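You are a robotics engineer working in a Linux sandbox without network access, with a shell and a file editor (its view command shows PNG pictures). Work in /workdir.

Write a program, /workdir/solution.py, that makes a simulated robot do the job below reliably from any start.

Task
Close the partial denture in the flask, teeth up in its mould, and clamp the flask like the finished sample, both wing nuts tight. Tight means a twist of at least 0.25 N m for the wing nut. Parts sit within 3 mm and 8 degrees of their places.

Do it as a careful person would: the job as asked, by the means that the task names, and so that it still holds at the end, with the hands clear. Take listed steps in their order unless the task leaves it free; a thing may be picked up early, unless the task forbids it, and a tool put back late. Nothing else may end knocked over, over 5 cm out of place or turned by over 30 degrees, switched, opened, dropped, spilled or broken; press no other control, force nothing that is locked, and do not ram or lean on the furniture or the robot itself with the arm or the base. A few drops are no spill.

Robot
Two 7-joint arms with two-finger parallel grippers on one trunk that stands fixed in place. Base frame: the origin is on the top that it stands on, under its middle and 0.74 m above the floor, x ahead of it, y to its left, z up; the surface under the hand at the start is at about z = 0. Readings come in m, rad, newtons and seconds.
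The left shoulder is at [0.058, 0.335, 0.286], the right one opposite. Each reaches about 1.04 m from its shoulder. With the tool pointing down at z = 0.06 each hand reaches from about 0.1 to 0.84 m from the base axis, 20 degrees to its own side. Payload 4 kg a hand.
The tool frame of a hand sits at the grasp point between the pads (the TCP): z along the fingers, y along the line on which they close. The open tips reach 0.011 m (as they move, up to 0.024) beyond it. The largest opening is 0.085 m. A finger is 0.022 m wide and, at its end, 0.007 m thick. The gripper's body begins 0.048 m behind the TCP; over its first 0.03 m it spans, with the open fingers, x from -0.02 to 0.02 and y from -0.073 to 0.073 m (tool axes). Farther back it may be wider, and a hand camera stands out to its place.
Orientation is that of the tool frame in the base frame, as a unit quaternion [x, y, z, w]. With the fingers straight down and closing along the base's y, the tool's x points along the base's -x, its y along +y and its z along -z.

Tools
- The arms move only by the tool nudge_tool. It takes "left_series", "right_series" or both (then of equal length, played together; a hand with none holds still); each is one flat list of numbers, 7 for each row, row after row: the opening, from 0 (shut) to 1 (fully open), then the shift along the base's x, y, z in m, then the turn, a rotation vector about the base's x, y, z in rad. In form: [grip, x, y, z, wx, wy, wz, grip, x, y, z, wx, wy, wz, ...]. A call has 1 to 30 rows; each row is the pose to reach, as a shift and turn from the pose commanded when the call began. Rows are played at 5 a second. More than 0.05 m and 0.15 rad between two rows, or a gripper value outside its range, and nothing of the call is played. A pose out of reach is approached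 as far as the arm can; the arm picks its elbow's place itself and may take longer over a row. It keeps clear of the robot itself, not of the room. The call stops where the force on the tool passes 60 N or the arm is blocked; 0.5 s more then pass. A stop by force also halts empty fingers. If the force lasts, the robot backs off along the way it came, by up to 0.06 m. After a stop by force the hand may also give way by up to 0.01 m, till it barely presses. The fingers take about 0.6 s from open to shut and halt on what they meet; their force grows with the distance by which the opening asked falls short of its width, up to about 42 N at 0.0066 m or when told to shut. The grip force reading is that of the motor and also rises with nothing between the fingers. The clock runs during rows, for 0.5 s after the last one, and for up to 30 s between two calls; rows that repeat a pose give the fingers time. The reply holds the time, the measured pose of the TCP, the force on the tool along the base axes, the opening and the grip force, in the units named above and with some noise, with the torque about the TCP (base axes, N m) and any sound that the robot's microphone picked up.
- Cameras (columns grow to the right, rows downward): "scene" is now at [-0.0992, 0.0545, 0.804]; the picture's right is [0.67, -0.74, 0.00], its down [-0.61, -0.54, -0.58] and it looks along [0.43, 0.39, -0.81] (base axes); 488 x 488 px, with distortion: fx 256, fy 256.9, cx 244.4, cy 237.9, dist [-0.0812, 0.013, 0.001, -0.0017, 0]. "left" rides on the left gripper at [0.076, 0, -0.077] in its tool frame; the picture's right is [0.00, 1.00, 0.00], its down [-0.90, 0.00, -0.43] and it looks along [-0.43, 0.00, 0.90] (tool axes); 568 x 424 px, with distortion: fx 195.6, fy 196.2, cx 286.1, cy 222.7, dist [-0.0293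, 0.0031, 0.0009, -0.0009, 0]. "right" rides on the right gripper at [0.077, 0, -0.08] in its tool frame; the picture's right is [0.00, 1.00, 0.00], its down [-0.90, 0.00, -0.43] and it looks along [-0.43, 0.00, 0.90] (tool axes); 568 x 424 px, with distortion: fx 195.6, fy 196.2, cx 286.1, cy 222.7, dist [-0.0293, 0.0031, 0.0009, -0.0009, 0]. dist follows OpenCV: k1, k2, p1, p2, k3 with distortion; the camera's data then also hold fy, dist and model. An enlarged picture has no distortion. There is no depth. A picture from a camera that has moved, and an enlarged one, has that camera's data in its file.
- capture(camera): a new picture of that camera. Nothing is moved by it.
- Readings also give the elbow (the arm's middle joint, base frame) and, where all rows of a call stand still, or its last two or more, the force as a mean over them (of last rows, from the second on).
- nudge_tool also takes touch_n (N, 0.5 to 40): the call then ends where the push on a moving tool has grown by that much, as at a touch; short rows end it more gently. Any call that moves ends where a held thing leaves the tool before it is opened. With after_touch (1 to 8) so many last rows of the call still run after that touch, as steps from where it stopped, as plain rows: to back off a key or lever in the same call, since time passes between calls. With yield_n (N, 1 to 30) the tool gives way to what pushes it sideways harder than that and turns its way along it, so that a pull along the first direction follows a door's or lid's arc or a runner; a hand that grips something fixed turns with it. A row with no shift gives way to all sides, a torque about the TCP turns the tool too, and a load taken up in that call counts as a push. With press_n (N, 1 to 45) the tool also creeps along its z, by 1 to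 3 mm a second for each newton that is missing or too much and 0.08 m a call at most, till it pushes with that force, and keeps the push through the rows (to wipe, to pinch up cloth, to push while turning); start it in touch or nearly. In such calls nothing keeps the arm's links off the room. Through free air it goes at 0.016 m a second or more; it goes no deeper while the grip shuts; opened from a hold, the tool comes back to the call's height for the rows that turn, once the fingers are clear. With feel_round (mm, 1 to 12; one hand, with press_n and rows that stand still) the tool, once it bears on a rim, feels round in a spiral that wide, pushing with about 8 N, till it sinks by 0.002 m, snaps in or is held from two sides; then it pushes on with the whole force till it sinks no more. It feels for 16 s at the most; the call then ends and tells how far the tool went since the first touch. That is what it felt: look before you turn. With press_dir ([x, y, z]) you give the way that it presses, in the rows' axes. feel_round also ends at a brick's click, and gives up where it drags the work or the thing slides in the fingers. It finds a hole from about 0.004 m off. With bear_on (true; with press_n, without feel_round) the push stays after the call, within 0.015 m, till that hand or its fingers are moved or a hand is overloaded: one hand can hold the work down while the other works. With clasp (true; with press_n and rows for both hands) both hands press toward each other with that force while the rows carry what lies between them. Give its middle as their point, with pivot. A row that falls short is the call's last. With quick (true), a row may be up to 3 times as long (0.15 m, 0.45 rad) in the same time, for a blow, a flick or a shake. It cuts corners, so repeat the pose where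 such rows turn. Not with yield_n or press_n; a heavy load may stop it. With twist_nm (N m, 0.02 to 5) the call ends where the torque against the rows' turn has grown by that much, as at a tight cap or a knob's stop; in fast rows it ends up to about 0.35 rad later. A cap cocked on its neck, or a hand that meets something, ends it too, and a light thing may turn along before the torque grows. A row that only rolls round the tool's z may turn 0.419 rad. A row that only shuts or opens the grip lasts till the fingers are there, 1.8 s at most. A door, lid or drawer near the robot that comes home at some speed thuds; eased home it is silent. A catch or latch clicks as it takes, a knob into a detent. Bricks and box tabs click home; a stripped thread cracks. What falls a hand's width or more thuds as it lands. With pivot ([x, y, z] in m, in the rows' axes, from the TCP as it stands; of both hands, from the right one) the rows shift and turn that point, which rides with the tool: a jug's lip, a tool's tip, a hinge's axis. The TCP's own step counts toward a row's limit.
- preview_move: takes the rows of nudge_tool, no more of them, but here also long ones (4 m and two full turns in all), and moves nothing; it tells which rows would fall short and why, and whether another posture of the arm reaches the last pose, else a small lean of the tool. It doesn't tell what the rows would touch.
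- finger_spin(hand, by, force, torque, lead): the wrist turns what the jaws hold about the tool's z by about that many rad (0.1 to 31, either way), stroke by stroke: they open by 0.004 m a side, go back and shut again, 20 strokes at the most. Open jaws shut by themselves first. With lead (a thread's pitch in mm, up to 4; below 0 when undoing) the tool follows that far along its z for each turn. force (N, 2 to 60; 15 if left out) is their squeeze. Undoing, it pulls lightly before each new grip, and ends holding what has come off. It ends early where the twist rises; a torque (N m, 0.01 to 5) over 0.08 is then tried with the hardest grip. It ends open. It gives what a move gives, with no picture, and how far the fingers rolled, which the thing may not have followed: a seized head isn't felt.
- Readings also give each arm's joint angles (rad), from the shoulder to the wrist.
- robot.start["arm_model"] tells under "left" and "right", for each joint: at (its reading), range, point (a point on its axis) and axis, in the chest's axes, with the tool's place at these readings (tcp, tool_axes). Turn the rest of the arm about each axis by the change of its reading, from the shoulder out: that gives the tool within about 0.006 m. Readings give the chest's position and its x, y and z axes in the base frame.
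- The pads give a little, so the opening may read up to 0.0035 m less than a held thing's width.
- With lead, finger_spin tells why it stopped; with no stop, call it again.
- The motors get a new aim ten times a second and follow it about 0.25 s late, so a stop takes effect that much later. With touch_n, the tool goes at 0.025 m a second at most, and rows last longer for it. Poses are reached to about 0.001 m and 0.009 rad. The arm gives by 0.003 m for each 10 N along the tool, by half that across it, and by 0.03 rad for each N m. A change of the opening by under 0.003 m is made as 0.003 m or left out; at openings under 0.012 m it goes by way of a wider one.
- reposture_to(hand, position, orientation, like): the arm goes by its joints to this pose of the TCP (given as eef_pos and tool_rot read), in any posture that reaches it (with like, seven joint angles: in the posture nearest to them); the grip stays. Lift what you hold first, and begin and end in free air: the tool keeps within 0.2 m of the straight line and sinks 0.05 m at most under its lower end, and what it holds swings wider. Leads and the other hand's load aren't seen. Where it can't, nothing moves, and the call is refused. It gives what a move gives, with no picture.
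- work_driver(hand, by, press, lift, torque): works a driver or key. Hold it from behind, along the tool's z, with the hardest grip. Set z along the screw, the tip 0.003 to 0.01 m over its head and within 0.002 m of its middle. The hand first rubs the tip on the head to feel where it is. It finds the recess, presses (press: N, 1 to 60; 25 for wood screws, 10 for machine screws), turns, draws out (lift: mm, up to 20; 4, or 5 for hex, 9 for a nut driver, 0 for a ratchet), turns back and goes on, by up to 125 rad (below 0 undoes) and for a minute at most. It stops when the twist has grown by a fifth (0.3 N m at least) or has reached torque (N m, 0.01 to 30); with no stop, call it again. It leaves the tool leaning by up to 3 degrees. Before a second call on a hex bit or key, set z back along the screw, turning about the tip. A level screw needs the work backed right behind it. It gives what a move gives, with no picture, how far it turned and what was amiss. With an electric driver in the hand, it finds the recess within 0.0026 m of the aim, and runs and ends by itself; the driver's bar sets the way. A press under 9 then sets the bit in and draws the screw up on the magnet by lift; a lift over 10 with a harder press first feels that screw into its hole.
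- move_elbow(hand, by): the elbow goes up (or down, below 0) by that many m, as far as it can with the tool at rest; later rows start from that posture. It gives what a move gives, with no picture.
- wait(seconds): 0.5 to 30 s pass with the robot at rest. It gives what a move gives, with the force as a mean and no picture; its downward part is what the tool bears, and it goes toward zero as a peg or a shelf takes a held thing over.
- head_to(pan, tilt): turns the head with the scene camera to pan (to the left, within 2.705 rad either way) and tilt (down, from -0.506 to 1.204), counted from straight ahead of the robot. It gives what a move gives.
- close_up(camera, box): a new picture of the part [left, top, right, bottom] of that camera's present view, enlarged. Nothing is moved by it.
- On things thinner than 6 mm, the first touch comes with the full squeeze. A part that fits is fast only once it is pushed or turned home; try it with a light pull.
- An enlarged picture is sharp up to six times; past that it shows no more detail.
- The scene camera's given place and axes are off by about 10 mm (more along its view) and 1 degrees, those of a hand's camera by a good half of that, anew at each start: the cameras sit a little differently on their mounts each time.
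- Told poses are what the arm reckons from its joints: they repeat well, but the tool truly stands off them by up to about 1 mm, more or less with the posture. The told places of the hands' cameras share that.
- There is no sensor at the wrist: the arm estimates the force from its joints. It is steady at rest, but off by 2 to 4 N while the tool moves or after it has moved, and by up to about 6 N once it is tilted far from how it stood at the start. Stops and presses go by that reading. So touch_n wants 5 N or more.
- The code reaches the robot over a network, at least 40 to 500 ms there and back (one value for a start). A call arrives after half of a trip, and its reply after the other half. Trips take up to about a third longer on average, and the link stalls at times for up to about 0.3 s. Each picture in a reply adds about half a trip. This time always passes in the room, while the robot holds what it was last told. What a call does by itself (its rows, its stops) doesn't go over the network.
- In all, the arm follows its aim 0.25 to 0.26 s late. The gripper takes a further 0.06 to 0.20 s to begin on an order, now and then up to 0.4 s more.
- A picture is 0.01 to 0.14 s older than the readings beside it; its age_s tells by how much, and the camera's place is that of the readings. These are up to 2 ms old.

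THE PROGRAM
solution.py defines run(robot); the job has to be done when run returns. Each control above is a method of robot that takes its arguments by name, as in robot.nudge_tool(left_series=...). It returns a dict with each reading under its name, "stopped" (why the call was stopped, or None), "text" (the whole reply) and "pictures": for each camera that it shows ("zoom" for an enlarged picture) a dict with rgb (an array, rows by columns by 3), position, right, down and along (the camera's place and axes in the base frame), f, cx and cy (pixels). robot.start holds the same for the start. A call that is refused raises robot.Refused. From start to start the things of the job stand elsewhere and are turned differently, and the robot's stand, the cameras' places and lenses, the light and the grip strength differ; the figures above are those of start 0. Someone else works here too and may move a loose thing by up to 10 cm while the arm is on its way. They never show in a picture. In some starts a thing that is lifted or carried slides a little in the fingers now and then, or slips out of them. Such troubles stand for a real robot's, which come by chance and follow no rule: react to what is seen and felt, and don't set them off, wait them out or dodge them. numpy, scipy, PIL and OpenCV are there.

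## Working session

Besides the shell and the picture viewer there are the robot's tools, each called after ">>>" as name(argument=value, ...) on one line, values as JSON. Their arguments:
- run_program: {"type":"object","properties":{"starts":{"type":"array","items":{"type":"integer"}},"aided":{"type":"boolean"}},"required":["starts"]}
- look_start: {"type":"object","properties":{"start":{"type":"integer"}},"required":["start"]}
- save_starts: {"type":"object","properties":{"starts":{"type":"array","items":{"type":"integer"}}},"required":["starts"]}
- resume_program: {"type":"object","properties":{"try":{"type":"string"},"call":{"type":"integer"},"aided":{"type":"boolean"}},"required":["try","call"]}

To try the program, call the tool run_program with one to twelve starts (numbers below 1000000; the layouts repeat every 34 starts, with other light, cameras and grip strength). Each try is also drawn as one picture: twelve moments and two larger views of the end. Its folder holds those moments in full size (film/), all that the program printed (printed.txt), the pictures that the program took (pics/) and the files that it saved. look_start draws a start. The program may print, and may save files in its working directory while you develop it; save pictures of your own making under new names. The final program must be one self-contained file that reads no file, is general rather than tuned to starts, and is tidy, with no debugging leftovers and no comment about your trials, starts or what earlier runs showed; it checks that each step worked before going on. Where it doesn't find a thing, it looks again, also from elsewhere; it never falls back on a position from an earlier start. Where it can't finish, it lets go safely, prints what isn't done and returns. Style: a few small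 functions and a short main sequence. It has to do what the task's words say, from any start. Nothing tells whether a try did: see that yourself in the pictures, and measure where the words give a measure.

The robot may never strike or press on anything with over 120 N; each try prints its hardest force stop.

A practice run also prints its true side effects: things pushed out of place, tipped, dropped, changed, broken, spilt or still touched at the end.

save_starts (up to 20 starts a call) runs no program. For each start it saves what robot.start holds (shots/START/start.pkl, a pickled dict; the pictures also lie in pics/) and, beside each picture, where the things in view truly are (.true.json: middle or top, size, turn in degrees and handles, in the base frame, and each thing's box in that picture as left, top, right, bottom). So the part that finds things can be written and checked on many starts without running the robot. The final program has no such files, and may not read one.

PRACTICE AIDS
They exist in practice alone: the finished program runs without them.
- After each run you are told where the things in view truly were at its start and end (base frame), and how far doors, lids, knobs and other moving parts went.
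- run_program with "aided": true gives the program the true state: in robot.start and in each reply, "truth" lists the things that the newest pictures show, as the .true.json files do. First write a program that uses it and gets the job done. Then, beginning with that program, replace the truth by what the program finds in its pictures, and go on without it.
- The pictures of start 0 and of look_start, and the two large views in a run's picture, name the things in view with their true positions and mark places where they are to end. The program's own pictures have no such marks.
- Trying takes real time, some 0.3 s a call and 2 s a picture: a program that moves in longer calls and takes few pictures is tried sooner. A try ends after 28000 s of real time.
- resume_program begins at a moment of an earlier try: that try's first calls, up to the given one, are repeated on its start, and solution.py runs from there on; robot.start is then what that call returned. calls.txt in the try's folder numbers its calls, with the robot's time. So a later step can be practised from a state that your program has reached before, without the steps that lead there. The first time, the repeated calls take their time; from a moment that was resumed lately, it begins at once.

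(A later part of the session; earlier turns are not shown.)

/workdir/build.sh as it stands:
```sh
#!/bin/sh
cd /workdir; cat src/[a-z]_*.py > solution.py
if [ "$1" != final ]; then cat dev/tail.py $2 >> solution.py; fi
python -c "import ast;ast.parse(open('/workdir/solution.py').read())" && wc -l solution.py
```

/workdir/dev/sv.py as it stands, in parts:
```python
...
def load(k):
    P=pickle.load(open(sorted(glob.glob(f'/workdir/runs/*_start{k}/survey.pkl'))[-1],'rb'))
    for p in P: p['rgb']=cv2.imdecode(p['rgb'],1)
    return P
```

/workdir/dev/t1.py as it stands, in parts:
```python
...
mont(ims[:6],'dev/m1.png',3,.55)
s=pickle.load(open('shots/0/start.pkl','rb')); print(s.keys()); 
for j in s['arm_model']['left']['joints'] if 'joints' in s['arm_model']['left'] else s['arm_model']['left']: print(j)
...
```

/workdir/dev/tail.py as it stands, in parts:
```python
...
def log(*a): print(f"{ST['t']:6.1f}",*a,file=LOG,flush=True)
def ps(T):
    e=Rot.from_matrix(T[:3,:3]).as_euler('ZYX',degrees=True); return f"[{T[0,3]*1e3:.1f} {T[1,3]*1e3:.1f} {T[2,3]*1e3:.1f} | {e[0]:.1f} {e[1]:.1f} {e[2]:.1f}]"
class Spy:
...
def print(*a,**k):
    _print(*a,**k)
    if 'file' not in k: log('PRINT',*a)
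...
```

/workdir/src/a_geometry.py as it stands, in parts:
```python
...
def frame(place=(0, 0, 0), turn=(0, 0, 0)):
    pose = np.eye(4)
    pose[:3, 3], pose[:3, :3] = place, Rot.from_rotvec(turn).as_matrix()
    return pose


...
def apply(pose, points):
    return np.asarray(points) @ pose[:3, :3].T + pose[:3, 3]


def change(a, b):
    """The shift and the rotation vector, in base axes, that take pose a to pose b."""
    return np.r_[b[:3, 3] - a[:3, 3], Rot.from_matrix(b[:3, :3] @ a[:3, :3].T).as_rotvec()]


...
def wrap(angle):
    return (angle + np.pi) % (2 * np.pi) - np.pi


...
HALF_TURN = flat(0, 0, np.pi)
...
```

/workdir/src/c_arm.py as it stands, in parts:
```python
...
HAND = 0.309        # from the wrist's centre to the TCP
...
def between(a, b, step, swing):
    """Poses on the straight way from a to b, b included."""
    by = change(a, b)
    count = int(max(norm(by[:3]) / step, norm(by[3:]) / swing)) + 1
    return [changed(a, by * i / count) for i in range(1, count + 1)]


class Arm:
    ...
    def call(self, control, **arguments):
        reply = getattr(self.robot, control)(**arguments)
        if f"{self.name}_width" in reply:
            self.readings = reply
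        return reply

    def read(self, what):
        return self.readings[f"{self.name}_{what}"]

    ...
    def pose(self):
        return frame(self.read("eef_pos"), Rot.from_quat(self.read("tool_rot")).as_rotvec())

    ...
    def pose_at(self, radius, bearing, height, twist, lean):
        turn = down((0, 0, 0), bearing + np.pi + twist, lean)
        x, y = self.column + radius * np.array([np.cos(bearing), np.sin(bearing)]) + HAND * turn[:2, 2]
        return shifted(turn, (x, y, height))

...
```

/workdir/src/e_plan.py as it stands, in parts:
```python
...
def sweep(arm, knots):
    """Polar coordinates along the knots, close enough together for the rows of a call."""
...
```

```bash
cd /workdir; sed -n '/MOVE wing nut/,$p' runs/026_start1/log.txt | grep -v "STATE\|lead\|sure bar" | cut -c1-150 | awk 'NR<34 || /turn|PRINT|MOVE|reply|sank/'
```

```text
 429.6 MOVE wing nut left setup w40 r0.50 tw-107 lean-0 -> r0.29 tw-62 [442.9 666.9 3.0 | 100.8 0.0 20.0] (real 559s, previews 44)
 439.7   at left [454.4 639.3 79.5 | -69.4 -0.1 -179.9] [-44.  41.  -9.  93.   8.  47. 101.] elbow 0.6
 439.7   o024 wing nut 0.73 [445.0 659.2 9.4 | 20.8 -0.0 90.0] err [-0.3 -0.6  0.4] yaw -0 tilt 90
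 439.7 PRINT Trouble: the wing nut lies the other way round
 443.2 MOVE wing nut left setup w40 r0.50 tw-108 lean0 -> r0.29 tw-62 [442.9 666.9 3.0 | 100.8 0.0 20.0] (real 572s, previews 47)
 447.4   at left [452.1 640.1 80.1 | -69.0 -0.1 -179.9] [-44.  41.  -8.  93.   7.  47. 102.] elbow 0.6
 447.4   o025 wing nut 0.74 [444.9 659.1 9.4 | 20.8 -0.0 89.9] err [-0.3 -0.7  0.4] yaw -0 tilt 90
 459.6   picked w 0.04
 466.1   at left [434.0 665.6 39.9 | 10.2 -69.9 -179.6] [-123.  111.  -73.  128.  -22.  -28.  136.] elbow 0.14
 468.1   sank 11.5 of 13.5 False [3.7, -1.4, 2.1]
 474.0 MOVE wing nut left seat w17 r0.51 tw59 lean-0 -> r0.48 tw-15 [519.9 459.2 85.2 | 0.6 -0.1 0.3] (real 605s, previews 51)
 479.9   at left [441.9 667.1 83.7 | 100.6 -0.0 -179.8] [ -78.   75.  -88.   89. -105.  -88.   68.] elbow 0.4
 479.9   o026 wing nut 0.52 [441.6 665.9 0.6 | 94.0 0.0 -0.1] err [ 0.6 -1.1  0.1] yaw -1 tilt 0
 491.1   picked w 0.0168
 495.9   at left [520.0 459.0 141.2 | 0.5 -0.2 -179.7] [ -54.   75.  -99.   93. -106.  -98.  138.] elbow 0.4
 495.9   o027 wing nut 0.66 [519.9 458.0 111.8 | 0.6 0.4 0.1] err [-1.  -1.   0.3] yaw -1 tilt 0
 503.6   o028 wing nut 0.67 [518.5 458.6 98.4 | 0.6 -0.6 0.1] err [-0.6 -1.4  0.9] yaw -1 tilt 1
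 510.4   sank 13.0 of 18.0 True [1.7, -0.2, 1.4]
 513.1   o029 wing nut 0.63 [518.7 459.5 85.2 | 1.7 0.0 -1.5] err [-0.3 -1.2  0.6] yaw -0 tilt 0
 519.3   o030 wing nut 0.70 [518.5 459.8 84.9 | 3.2 0.0 -0.2] err [-0.5 -1.2  0.4] yaw 1 tilt 0
 532.2     reply nudge_tool ['left hand out of reach, approached as far as the arm can: row 3 (row 3: joint 6, 7 at its end (1 is at the shoulder); sh
 532.2   turn 85 slack 2117 T 0.04 F [0.5, 2.6, 0.1] w 0.0168 tw -56
 537.8   o031 wing nut 0.59 [520.2 460.2 84.6 | -40.9 -0.2 -0.2] err [ 1.1 -0.8  0.1] yaw 1 tilt 0
 549.8   turn 180 slack 1937 T 0.09 F [-3.9, -1.4, -1.2] w 0.0168 tw -57
 555.1   o032 wing nut 0.60 [519.9 460.2 84.0 | 139.3 0.1 -0.0] err [ 0.9 -0.8  0.5] yaw 1 tilt 0
 567.1   turn 180 slack 1758 T -0.03 F [-1.8, 1.2, -1.2] w 0.0168 tw -56
 572.3   o033 wing nut 0.60 [520.2 460.2 83.4 | -39.9 -0.2 0.1] err [ 0.2 -0.8 -0.1] yaw 1 tilt 0
 584.0   turn 180 slack 1578 T 0.11 F [-2.1, -3.7, 1.0] w 0.0168 tw -56
 589.6   o034 wing nut 0.57 [520.5 460.1 82.8 | 140.2 0.2 0.1] err [ 0.4 -0.9  0.3] yaw 1 tilt 0
 600.8   turn 180 slack 1398 T 0.16 F [-3.0, -1.0, -0.4] w 0.0168 tw -56
 606.6   o035 wing nut 0.58 [520.0 460.1 82.2 | -41.8 -0.1 0.3] err [-0.  -0.9  0.7] yaw -1 tilt 0
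 619.4   turn 180 slack 1218 T 0.02 F [-2.2, 2.5, 0.6] w 0.0168 tw -56
 624.8   o036 wing nut 0.55 [520.0 460.3 81.7 | 142.2 0.1 0.1] err [ 1.  -0.7  0.2] yaw 1 tilt 0
 636.3   turn 180 slack 1040 T -0.02 F [-2.5, 2.3, -0.5] w 0.0168 tw -54
 652.8   turn 180 slack 860 T -0.01 F [-3.0, -2.2, -0.6] w 0.0168 tw -54
 669.2   turn 180 slack 680 T -0.01 F [-1.9, 0.3, -1.0] w 0.0168 tw -54
 685.9   turn 180 slack 498 T 0.2 F [-5.2, 1.5, -0.1] w 0.0168 tw -56
 702.9   turn 180 slack 319 T 0.11 F [-3.6, -0.3, -0.4] w 0.0168 tw -56
 719.5   turn 180 slack 139 T 0.03 F [-3.8, -1.1, 0.4] w 0.0168 tw -55
 735.3   turn 111 slack 29 T 0.0 F [0.1, 2.0, -1.2] w 0.0168 tw 15
 737.0 MOVE wing nut left setup w40 r0.35 tw-31 lean-0 -> r0.27 tw99 [427.1 375.9 3.0 | 143.7 -0.0 20.0] (real 1065s, previews 55)
 742.6 PRINT Trouble: the wing nut lies the other way round
 746.4 MOVE wing nut left setup w40 r0.34 tw-31 lean0 -> r0.27 tw108 [394.5 348.0 3.0 | 143.4 0.0 20.0] (real 1075s, previews 58)
 769.0   sank 12.2 of 13.5 False [2.1, -1.4, 3.7]
 774.9 MOVE wing nut left seat w17 r0.34 tw-40 lean-0 -> r0.46 tw-1 [522.1 343.5 83.4 | -179.6 0.1 -0.3] (real 1106s, previews 62)
 809.8   sank 12.9 of 18.0 True [0.6, -1.0, -0.4]
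 831.5     reply nudge_tool ['left hand out of reach, approached as far as the arm can: row 4 (row 4: joint 6, 7 at its end (1 is at the shoulder); sh
 831.5   turn 94 slack 2101 T 0.03 F [2.2, 3.2, -2.8] w 0.0168 tw -60
 845.9   turn 180 slack 1921 T 0.08 F [-6.4, 0.9, 0.7] w 0.0168 tw -59
 863.9   turn 180 slack 1741 T 0.04 F [-4.0, -0.4, -1.2] w 0.0168 tw -59
 881.5   turn 180 slack 1562 T 0.03 F [-5.5, 1.8, -0.9] w 0.0168 tw -59
 898.5   turn 180 slack 1381 T 0.12 F [-4.3, 0.5, -0.4] w 0.0168 tw -59
 913.4   turn 180 slack 1202 T 0.07 F [-5.0, -1.0, 0.6] w 0.0168 tw -58
 926.5   turn 180 slack 1022 T 0.14 F [-2.2, 1.4, -0.9] w 0.0168 tw -58
 943.4   turn 180 slack 842 T 0.06 F [-3.6, 0.4, 2.6] w 0.0168 tw -58
 961.0   turn 180 slack 662 T 0.14 F [-4.4, 1.8, 0.7] w 0.0168 tw -58
 978.1   turn 180 slack 482 T 0.06 F [-4.0, 1.4, -0.8] w 0.0168 tw -58
 995.8   turn 180 slack 302 T 0.08 F [-4.8, -1.0, -2.8] w 0.0168 tw -58
1012.9   turn 180 slack 122 T 0.01 F [-3.6, -0.5, 1.0] w 0.0168 tw -57
1029.0   turn 94 slack 29 T 0.1 F [-3.8, -1.6, -2.7] w 0.0168 tw 29
1040.8   turn 14 slack 16 T 0.03 F [-0.9, 2.4, -0.9] w 0.0168 tw -6
1042.3   turn 14 slack 2 T 0.08 F [0.6, 2.4, -1.0] w 0.0168 tw -20
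1043.7   turn 14 slack -12 T 0.12 F [2.0, 3.7, -2.3] w 0.0168 tw -34
1059.1   turn 14 slack 17 T -0.01 F [1.1, 2.5, 1.0] w 0.0168 tw -19
1060.6   turn 14 slack 3 T 0.04 F [1.5, 0.9, -0.4] w 0.0168 tw -33
1062.1   turn 14 slack -10 T 0.18 F [1.0, 3.1, -1.2] w 0.0168 tw -46
1074.5   turn 14 slack -20 T 0.21 F [6.3, 2.0, -0.5] w 0.0168 tw -56
1075.6     reply nudge_tool ['left hand out of reach, approached as far as the arm can: row 1 (row 1: joint 6, 7 at its end (1 is at the shoulder); sh
1075.6   turn 14 slack -20 T 0.09 F [6.6, 1.7, -0.6] w 0.0168 tw -56
1076.7     reply nudge_tool ['left hand out of reach, approached as far as the arm can: row 1 (row 1: joint 6, 7 at its end (1 is at the shoulder); sh
1076.7   turn 14 slack -20 T 0.05 F [6.5, 1.7, -0.5] w 0.0168 tw -56
1091.8   turn 14 slack -21 T 0.27 F [2.0, 3.8, 1.2] w 0.0168 tw -44
1093.3   turn 14 slack -35 T 0.49 F [3.8, 0.2, -1.0] w 0.0172 tw -57
1095.1     reply nudge_tool ['left hand out of reach, approached as far as the arm can: row 1 (row 1: joint 6, 7 at its end (1 is at the shoulder); sh
1095.1   turn 14 slack -37 T 0.32 F [0.9, 3.3, -2.0] w 0.0172 tw -59
1115.7   turn 14 slack -27 T 0.41 F [0.1, 1.2, -1.8] w 0.0168 tw 117
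1117.1   turn 14 slack -41 T 0.3 F [-0.7, -1.1, -0.7] w 0.0172 tw 103
1118.6   turn 14 slack -54 T 0.43 F [1.2, -1.0, -0.2] w 0.0176 tw 90
1133.1   turn 14 slack -42 T 0.48 F [-0.8, 2.1, -0.5] w 0.0172 tw 116
1134.7   turn 14 slack -56 T 0.58 F [0.1, 0.8, 0.2] w 0.0176 tw 102
1149.5   turn 14 slack -58 T 0.73 F [-1.9, 1.0, -1.4] w 0.0172 tw 86
1150.9   turn 14 slack -71 T 0.79 F [2.8, -0.7, -0.9] w 0.0176 tw 72
1152.6 PRINT The denture is closed in the flask, and both wing nuts are tight.
```

```bash
cd /workdir; sed -n '/507.8 MOVE/,/601.4/p' runs/026_start2/log.txt | cut -c1-170; sed -n '/118.7 MOVE/,/191.7/p' runs/026_start2/log.txt | cut -c1-170;  sed -n '/269.9 MOVE/,/295.6/p' runs/026_start2/log.txt | cut -c1-170
```

```text
 507.8 MOVE wing nut left seat w17 r0.37 tw-42 lean-0 -> r0.52 tw-31 [438.3 682.2 85.2 | -168.3 0.0 -0.1] (real 642s, previews 54)
 514.4   at left [399.2 477.1 84.8 | -19.2 -0.2 -179.8] [ -69.   55.  -75.  118. -117.  -63.  161.] elbow 0.53
 514.4   o028 wing nut 0.68 [398.7 473.1 0.9 | 149.9 -0.0 0.0] err [-0.3 -0.9  0.4] yaw -1 tilt 0
 527.1   picked w 0.0168
 530.9   at left [437.6 682.1 141.0 | 11.7 -0.3 -179.7] [ -78.   62.  -78.   85. -119.  -81.  167.] elbow 0.49
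 530.9   o029 wing nut 0.73 [437.7 680.9 111.0 | -168.2 0.8 -0.4] err [-0.4 -1.2  0.5] yaw -1 tilt 1
 530.9   o029 sure bar 0.86 [448.4 625.3 65.8 | -78.1 -0.0 -0.2] err [-0.6 -0.7 -1.1] yaw 180 tilt 0
 539.1   o030 wing nut 0.72 [436.7 683.0 98.9 | -167.8 0.3 -0.3] err [-0.3 -1.1  1.4] yaw -1 tilt 1
 539.1   o030 sure bar 0.79 [447.8 625.1 65.3 | -78.2 0.1 -0.4] err [-1.2 -0.9 -1.5] yaw 180 tilt 0
 546.1   sank 13.0 of 18.0 True [2.5, -1.7, 3.1]
 551.4   o031 wing nut 0.73 [435.3 682.3 97.1 | -167.0 -1.5 -0.5] err [ 0.5 -0.8  1.6] yaw -1 tilt 2
 551.4   o031 sure bar 0.79 [445.8 625.8 65.3 | -77.2 0.1 -0.5] err [-1.2 -1.2 -1.5] yaw 180 tilt 0
 558.4   sank 8.8 of 18.0 True [2.3, -2.1, 1.6]
 563.8   o032 wing nut 0.75 [433.2 681.8 97.0 | -167.1 0.1 -0.3] err [ 0.2 -1.2  0.5] yaw -1 tilt 1
 563.8   o032 sure bar 0.80 [445.6 625.8 65.2 | -77.1 0.1 -0.4] err [-1.4 -1.2 -1.7] yaw 180 tilt 0
 570.7   sank 13.1 of 18.0 True [1.9, -0.5, 1.5]
 576.1   o033 wing nut 0.72 [432.9 682.8 97.7 | -166.7 -1.1 -1.0] err [ 0.2 -1.3  1.2] yaw -2 tilt 2
 576.1   o033 sure bar 0.76 [443.9 624.1 65.1 | -75.6 0.1 -0.4] err [-1.  -1.9 -1.7] yaw 180 tilt 0
 583.1   sank 12.6 of 18.0 True [3.2, 1.0, 1.0]
 584.4 PRINT Trouble: the wing nut slipped out of the fingers
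 592.3   at left [402.4 403.0 329.2 | 102.0 0.1 179.8] [ -69.   18.  -75.   95. -163.  -80.   71.] elbow 0.69
 600.1   at left [265.1 613.0 329.9 | 144.1 0.0 179.7] [-107.   14.  -65.   95. -167.  -79.   76.] elbow 0.7
 601.4 IDENT 8 views
 118.7 MOVE lower flask half left seat w56 r0.43 tw-34 lean0 -> r0.49 tw64 [451.2 625.5 12.2 | 101.4 0.0 -0.0] (real 155s, previews 13)
 127.4   at left [483.3 276.9 82.0 | -40.7 0.2 179.8] [  6.  34.  -2. 108.   1.  39.  32.] elbow 0.64
 127.4   o001 ask half 0.84 [482.0 278.7 0.5 | -40.5 -0.1 0.0] err [-0.  -1.3  0.5] yaw 1 tilt 0
 127.4      lead sk half 0.38 err [-0.  -1.3  0.5] yaw 1 tilt 0
 140.1   picked w 0.0561
 147.4   at left [450.4 625.6 138.7 | 101.6 0.1 -179.9] [-14.  38.  37.  93. -26.  58. -42.] elbow 0.62
 147.4   o002 ask half 0.82 [450.5 625.2 111.5 | 101.5 0.2 -0.0] err [ 1.5 -0.7  0.5] yaw 0 tilt 0
 147.4   o002 clamp 0.81 [449.9 624.5 -0.0 | -78.2 -0.4 -0.1] err [ 0.9 -1.2 -0.1] yaw 181 tilt 0
 158.6   o003 ask half 0.82 [449.5 624.9 20.0 | 101.9 0.2 -0.3] err [ 1.4 -1.1  1. ] yaw -0 tilt 0
 158.6   o003 clamp 0.67 [449.8 625.0 0.1 | -78.5 0.0 0.1] err [ 0.7 -1.   0.1] yaw 180 tilt 0
 164.9   sank 4.3 of 11.0 True [-0.5, -0.4, -5.0]
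 170.3   o004 ask half 0.83 [450.9 624.5 20.5 | 101.4 0.4 -0.1] err [ 0.8 -0.4  0.5] yaw 0 tilt 0
 170.3   o004 clamp 0.67 [450.0 625.0 0.3 | -78.5 0.0 -0.0] err [ 1.  -1.   0.2] yaw 180 tilt 0
 176.9   sank 5.5 of 11.0 True [0.0, 0.6, -4.9]
 182.1   o005 ask half 0.83 [450.1 624.0 19.9 | 101.4 0.1 -0.0] err [ 1.1 -1.   0.9] yaw 0 tilt 0
 182.1   o005 clamp 0.70 [449.8 624.3 0.2 | -78.5 0.1 0.0] err [ 0.8 -1.8  0.1] yaw 180 tilt 0
 188.9   sank 7.5 of 11.0 True [2.8, 0.1, -1.8]
 191.7   o006 clamp 0.74 [449.9 624.8 0.4 | -78.5 0.1 -0.0] err [ 1.  -1.2  0.4] yaw 180 tilt 0
 269.9 MOVE flask lid left seat w56 r0.30 tw-22 lean-0 -> r0.49 tw64 [449.9 624.6 52.5 | -78.7 -0.1 0.1] (real 373s, previews 25)
 278.7   at left [355.1 293.4 81.2 | -29.2 0.3 -179.9] [  7.  23.   1. 132.  -0.  26.  22.] elbow 0.67
 278.7   o015 lask lid 0.86 [355.9 293.5 0.4 | 150.7 0.0 -0.1] err [-0.1 -1.5 -0.1] yaw 180 tilt 0
 289.4 PRINT Trouble: the fingers did not close on the flask lid
 292.4 STATE 186
 292.4 MOVE flask lid left seat w56 r0.30 tw-22 lean0 -> r0.49 tw64 [449.9 624.6 52.5 | -78.7 -0.1 0.1] (real 393s, previews 28)
 295.6   at left [356.3 293.1 82.6 | -29.2 0.1 179.7] [  6.  23.  -0. 131.  -0.  26.  23.] elbow 0.68
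```

View /workdir/runs/026_start1/film.png

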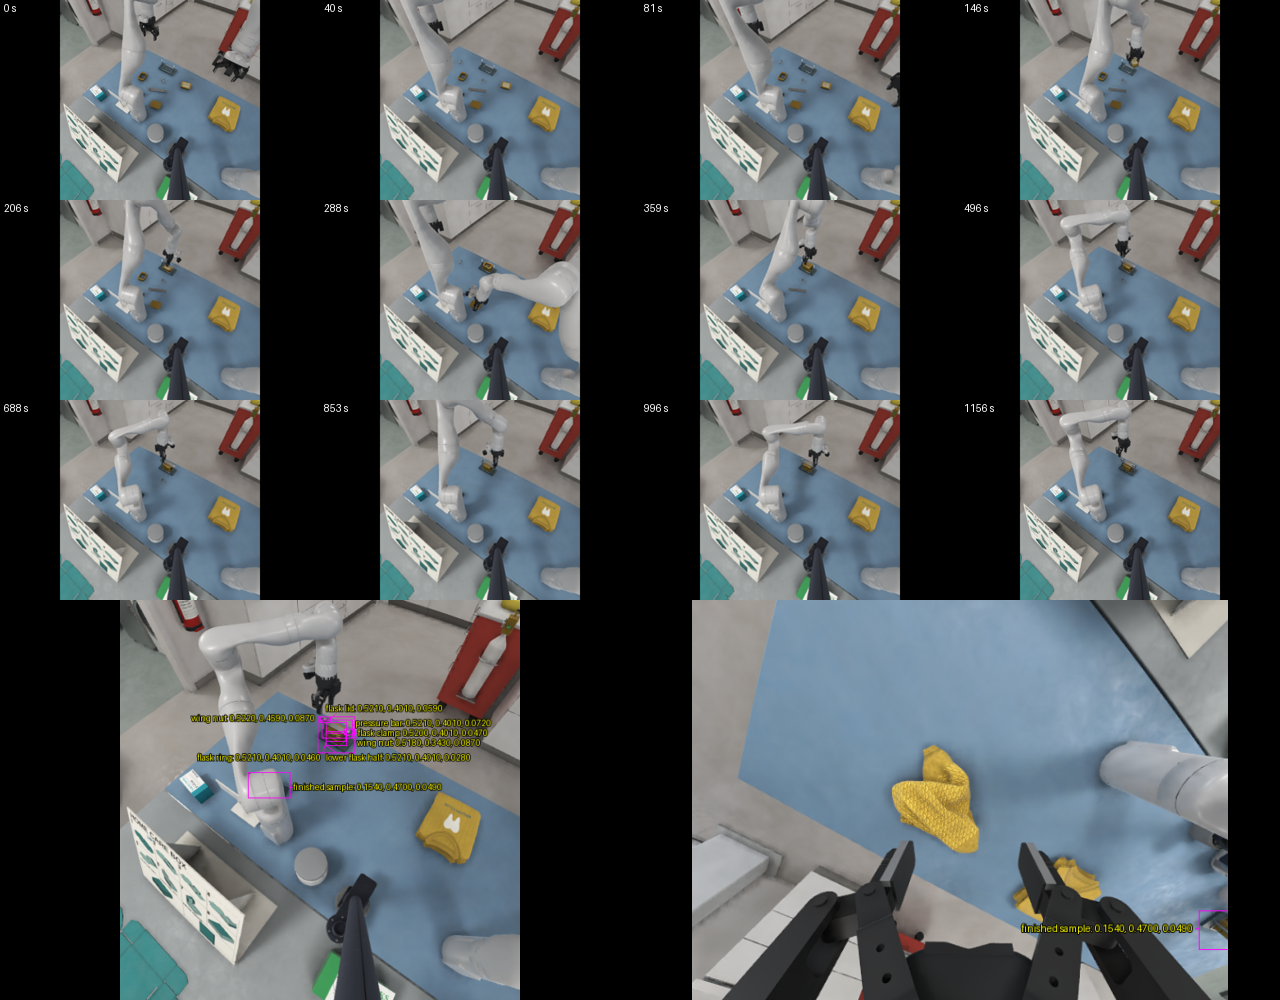

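```bash
cd /workdir; tail -1 runs/026_start1/log.txt; python - <<'E'
import pickle,numpy as np
np.set_printoptions(precision=4,suppress=True,linewidth=200)
for k in (0,13):
  s=pickle.load(open(f'shots/{k}/start.pkl','rb'))
  for h in ('left','right'):
    m=s['arm_model'][h]
    print(h,s['chest position'],s['chest axes'])
    for i in range(7): print('  ',m['at'][i],m['range'][i],np.array(m['point'][i]),np.array(m['axis'][i]))
    print(m['tcp'],m['tool_axes'],s[h+'_eef_pos'])
  break
E
```

```text
1155.7 END real 1823 calls 698 previews 69
left [0.0001, -0.0, 0.2858] [[1.0, -0.0002, 0.0], [0.0002, 1.0, 0.0], [0.0, 0.0, 1.0]]
   -0.30456 [-3.05433, 3.05433] [ 0.06    0.33   -0.1283] [ 0.  0. -1.]
   0.45099 [-2.19911, 2.19911] [0.0584 0.3351 0.    ] [-0.2999  0.954   0.    ]
   0.42289 [-3.05433, 3.05433] [0.144  0.3687 0.1894] [0.4158 0.1307 0.9   ]
   1.40098 [0.03491, 2.53073] [0.2354 0.3914 0.3776] [-0.6258  0.7592  0.1789]
   -0.18361 [-3.05433, 3.05433] [0.3896 0.5221 0.3265] [ 0.7206  0.6506 -0.2396]
   1.32977 [-2.04204, 2.04204] [0.4661 0.5909 0.3011] [-0.6698  0.7425  0.0016]
   -2.4089 [-3.05433, 3.05433] [0.4659 0.5909 0.1336] [-0.0018  0.0005 -1.    ]
[0.4656, 0.5909, -0.0084] [[-1.0, -0.0013, 0.0018], [-0.0013, 1.0, 0.0005], [-0.0018, 0.0005, -1.0]] [0.4658, 0.5909, 0.2773]
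right [0.0001, -0.0, 0.2858] [[1.0, -0.0002, 0.0], [0.0002, 1.0, 0.0], [0.0, 0.0, 1.0]]
   0.87179 [-3.05433, 3.05433] [ 0.06   -0.33   -0.1283] [0. 0. 1.]
   0.42132 [-2.19911, 2.19911] [ 0.0641 -0.3335  0.    ] [-0.7655  0.6434  0.    ]
   0.02251 [-3.05433, 3.05433] [ 0.1244 -0.2717  0.192 ] [-0.2632 -0.3131 -0.9125]
   1.32174 [0.03491, 2.53073] [ 0.1749 -0.2016  0.3839] [-0.7521  0.659  -0.0092]
   -0.00942 [-3.05433, 3.05433] [ 0.3057 -0.0432  0.3481] [-0.6504 -0.74    0.1714]
   1.39766 [-2.04204, 2.04204] [0.3745 0.0353 0.33  ] [-0.7511  0.6602  0.0001]
   2.29197 [-3.05433, 3.05433] [0.3744 0.0355 0.1625] [-0.0004 -0.0007  1.    ]
[0.3745, 0.0356, 0.0205] [[-1.0, 0.0, -0.0004], [0.0, 1.0, 0.0007], [0.0004, 0.0007, -1.0]] [0.3745, 0.0357, 0.3065]
```

```bash
cd /workdir; cat > dev/x_rep.py <<'E'
def nominal(arm,pose,flip=False):
    x,y,z=apply(pose,(0,0,-HAND))-np.r_[arm.column,.286]; b=np.arctan2(y,x); r=np.hypot(x,y); d=np.hypot(r,z)
    q2=np.arctan2(r,z)-np.arccos((d*d+.4208**2-.3143**2)/(2*d*.4208)); q4=np.arccos((d*d-.4208**2-.3143**2)/(2*.4208*.3143))
    fore=Rot.from_euler('ZY',[b,q2+q4]).as_matrix()
    a,q6,c=Rot.from_matrix(fore.T@(pose@HALF_TURN)[:3,:3]).as_euler('ZYZ')
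    if flip: a,q6,c=wrap(a+np.pi),-q6,wrap(c+np.pi)
    return np.array([-arm.side*b,q2,0,q4,arm.side*a,q6,arm.side*c])
def run(robot):
    robot=Spy(robot); a=Arm(robot,'left'); R=np.radians
    def go(pose,flip=False):
        q=nominal(a,pose,flip); t=ST['t']; t0=time.time()
        try: r=a.call('reposture_to',hand=a.name,position=pose[:3,3].tolist(),orientation=Rot.from_matrix(pose[:3,:3]).as_quat().tolist(),like=q.tolist())
        except robot.Refused: return
        log(f"dt {ST['t']-t:.1f} real {time.time()-t0:.1f}",np.degrees(q).round(),np.degrees(a.read('joint angles')).round(),change(pose,a.pose)*1e3)
    go(a.pose_at(.45,R(30),.25,R(140),0))
    go(a.pose_at(.45,R(35),.25,R(140),0))
    go(a.pose_at(.45,R(35),.25,R(-140),0))
    go(a.pose_at(.35,R(-20),.2,R(0),0))
    go(a.pose_at(.35,R(-20),.2,R(0),R(80)),True)
    go(a.pose_at(.35,R(-20),.2,R(0),0))
    go(a.pose_at(.45,R(0),.2,R(90),R(80)))
    go(a.pose_at(.45,R(0),.2,R(90),R(-80)))
    go(a.pose_at(.5,R(-30),.25,R(0),0))
    go(a.pose_at(.5,R(130),.25,R(0),0))
    go(a.pose_at(.5,R(60),.25,R(0),0))
    go(a.pose_at(.3,R(60),.06,R(0),0))
    go(a.pose_at(.3,R(62),.06,R(20),0))
E
./build.sh dev dev/x_rep.py
```

```text
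1513 solution.py
```

>>> run_program(starts=[0], aided=true)

```text
start 0: the program ran to its end; ended at 80 s after 13 calls; force stops 0; side effects: none; picture: runs/027_start0/film.png
truly, at the start (base frame, m): flask clamp middle [0.429, 0.599, 0.047], turned 1.0 degrees; lower flask half middle [0.467, 0.446, 0.016], turned 173.0 degrees; partial denture middle [0.223, 0.511, 0.008], turned -144.0 degrees; flask ring middle [0.246, 0.714, 0.012], turned -63.0 degrees; flask lid middle [0.338, 0.425, 0.008], turned 58.0 degrees; pressure bar middle [0.211, 0.355, 0.005], turned 92.0 degrees; wing nut middle [0.254, 0.597, 0.009], turned 69.0 degrees; wing nut middle [0.353, 0.73, 0.009], turned 139.0 degrees; folded yellow t-shirt middle [0.352, -0.105, 0.031], turned 91.0 degrees; folded yellow t-shirt middle [0.349, -0.109, 0.01], turned 89.0 degrees; finished sample middle [0.104, 0.52, 0.049], turned 105.0 degrees
truly, at the end (base frame, m): flask clamp middle [0.429, 0.599, 0.047], turned 1.0 degrees; lower flask half middle [0.467, 0.446, 0.016], turned 173.0 degrees; partial denture middle [0.223, 0.511, 0.008], turned -144.0 degrees; flask ring middle [0.246, 0.714, 0.012], turned -63.0 degrees; flask lid middle [0.338, 0.425, 0.008], turned 58.0 degrees; pressure bar middle [0.211, 0.355, 0.005], turned 92.0 degrees; wing nut middle [0.254, 0.597, 0.009], turned 69.0 degrees; wing nut middle [0.353, 0.73, 0.009], turned 139.0 degrees; finished sample middle [0.104, 0.52, 0.049], turned 105.0 degrees; sample sign middle [-0.011, 0.52, 0.081], turned 90.0 degrees; gauze box middle [-0.046, 0.74, 0.03], turned 81.0 degrees; folded yellow t-shirt middle [0.352, -0.105, 0.031], turned 91.0 degrees; folded yellow t-shirt middle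 [0.349, -0.109, 0.01], turned 89.0 degrees
truly, parts that move: teal box right lid wing turns from 90 (shut) to 0 (open) degrees: 0 at the start, 0 to 0 on the way, 0 at the end; teal box right back ear turns from 90 (shut) to 0 (open) degrees: 0 at the start, 0 to 0 on the way, 0 at the end; teal box lid turns from 90 (shut) to 0 (open) degrees: 0 at the start, 0 to 0 on the way, 0 at the end; teal box right side turns from 90 (shut) to 0 (open) degrees: -0 at the start, -0 to -0 on the way, -0 at the end
```

```bash
cd /workdir; cat runs/027_start0/log.txt | cut -c1-330
```

```text
   1.8 dt 1.8 real 1.4 [ -30.   22.    0.   90.   -0.   68. -140.] [ -28.   22.    3.   90.   -1.   69. -139.] [-0.1 -0.4  0.4 -2.   0.2 -1.7]
   2.9 dt 1.1 real 0.8 [ -35.   22.    0.   90.   -0.   68. -140.] [ -36.   22.   -1.   90.    0.   68. -140.] [ 0.2  0.1  0.2 -0.  -0.  -0.8]
  17.7 dt 14.8 real 10.7 [-35.  22.   0.  90.   0.  68. 140.] [-36.  22.  -1.  90.   0.  68. 140.] [ 0.1  0.1  0.3 -3.2 -2.4  0.8]
  25.5 dt 7.8 real 6.2 [ 20.  13.   0. 113.  -0.  54.   0.] [ 21.  13.   1. 113.  -0.  54.   0.] [ 0.1  0.2  0.4  2.3  1.6 -0.6]
  32.7 dt 7.2 real 5.4 [ 20.  48.   0. 125.   0. -73.   0.] [ 20.  48.  -0. 125.  -0. -73.   0.] [ 0.3  0.1  0.2 -0.2  0.8  2.5]
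  39.9 dt 7.2 real 5.7 [ 20.  13.   0. 113.  -0.  54.   0.] [ 21.  13.   2. 113.  -0.  53.   1.] [ 0.2  0.1  0.1  0.9 -6.3 -0.6]
  48.6 dt 8.7 real 7.7 [  -0.   52.    0.  106.   86.   81. -158.] [   1.   52.    2.  106.   85.   80. -157.] [ 0.1  0.2  0.1 -0.6  1.1  0.9]
  58.5 dt 9.9 real 8.2 [ -0.  52.   0. 106. -86.  81. -22.] [ -2.  52.  -2. 106. -85.  80. -23.] [ 0.   0.1  0.1 -0.3  6.3 -3.5]
  63.7 dt 5.2 real 4.2 [30. 29.  0. 79. -0. 72. -0.] [30. 28.  1. 80. -1. 72.  1.] [-0.   0.6  0.3 -1.  -3.9 -0.3]
  71.4 dt 7.7 real 6.3 [-130.   29.    0.   79.    0.   72.   -0.] [-128.   28.    3.   80.   -2.   72.    2.] [-0.4  0.5 -0.2  2.7  1.  -2.8]
  75.2 dt 3.8 real 3.4 [-60.  29.   0.  79.  -0.  72.   0.] [-61.  28.  -1.  79.   1.  72.  -0.] [ 0.7 -0.3  0.2  3.5  2.  -4.4]
  78.6 dt 3.4 real 2.6 [-60.  27.   0. 133.   0.  21.   0.] [-60.  26.  -0. 133.   1.  21.  -0.] [-0.3 -0.6  0.2  2.7 -0.7 -1.7]
  80.4 dt 1.8 real 2.0 [-62.  27.   0. 133.  -0.  21. -20.] [-63.  26.  -1. 133.   1.  21. -21.] [ 0.7  0.  -0.1  1.5  1.3 -0.5]
```

```bash
cd /workdir; cat > dev/t8.py <<'E'
import pickle,glob
exec(''.join(open(f).read() for f in sorted(glob.glob('/workdir/src/[a-e]_*.py'))))
exec(open('/workdir/dev/x_rep.py').read().split('def run')[0])
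np.set_printoptions(precision=0,suppress=True,linewidth=200)
class R: start=pickle.load(open('shots/0/start.pkl','rb'))
a=Arm(R,'left'); M=R.start['arm_model']['left']; at=np.array(M['at']); P=np.array(M['point'])+(0,0,.2858); A=np.array(M['axis'])
T0=np.eye(4); T0[:3,:3]=np.array(M['tool_axes']).T; T0[:3,3]=np.array(M['tcp'])+(0,0,.2858)
def fk(q):
    T=np.eye(4); ps=[];ax=[]
    for i in range(7):
        ps.append(apply(T,P[i])); ax.append(T[:3,:3]@A[i]); T=T@frame(P[i],A[i]*(q[i]-at[i]))@frame(-P[i])
    T=T@T0; ps=np.array(ps); ax=np.array(ax)
    return T,np.r_[np.cross(ax,T[:3,3]-ps).T,ax.T],ps[3]
def track(q,poses):
    for p in poses:
        for _ in range(6):
            T,J,e=fk(q); d=change(T,p); q=q+J.T@np.linalg.solve(J@J.T+1e-4*np.eye(6),d*.6)
    return q,e
def pose(x,y,z,yaw,pit): return frame((x/1e3,y/1e3,z/1e3),Rot.from_euler('ZYX',[yaw,pit,180],degrees=True).as_rotvec())@HALF_TURN@HALF_TURN
r=np.radians
for k0,k1,q0 in (((.5,r(38),.12,r(-107),0),(.29,r(0),.12,r(-62),r(70)),(-44,41,-8,93,7,47,102)),):
    k0=np.array(k0);k1=np.array(k1)
    # bearing of the release from its TCP
    from scipy.optimize import brentq
    k1[1]=brentq(lambda b:np.arctan2(*(a.pose_at(k1[0],b,*k1[2:])[:2,3]-a.column)[::-1])-np.arctan2(.6656-.33,.434-.06),0,2)
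    line=sweep(a,[k0,k1]); q=r(q0)
    for p in line[::2]:
        T=a.pose_at(*p); q,e=track(q,between(fk(q)[0],T,.01,.03)); print(np.degrees(nominal(a,T)),np.degrees(q),round(e[2],2))
E
python dev/t8.py
```

```text
[-38.  37.   0.  91.   0.  52. 107.] [-43.  37.  -8.  91.   6.  52. 102.] 0.62
[-43.  34.   0.  97. -12.  51. 109.] [-50.  35. -12.  97.  -3.  50. 101.] 0.63
[-47.  33.   0. 104. -25.  48. 113.] [-58.  34. -16. 103. -14.  46. 103.] 0.64
[-52.  32.   0. 110. -41.  45. 121.] [-67.  34. -21. 110. -26.  39. 107.] 0.63
[-57.  33.   0. 117. -61.  43. 134.] [-78.  38. -31. 116. -40.  30. 115.] 0.62
[-61.  36.   0. 123. -83.  46. 151.] [-94.  47. -47. 122. -54.  16. 129.] 0.58
[ -66.   41.    0.  129. -102.   53.  168.] [-110.   72.  -71.  127.  -55.  -11.  136.] 0.42
[ -71.   49.    0.  133. -116.   66. -178.] [-117.   93.  -81.  132.  -38.  -28.  132.] 0.27
```

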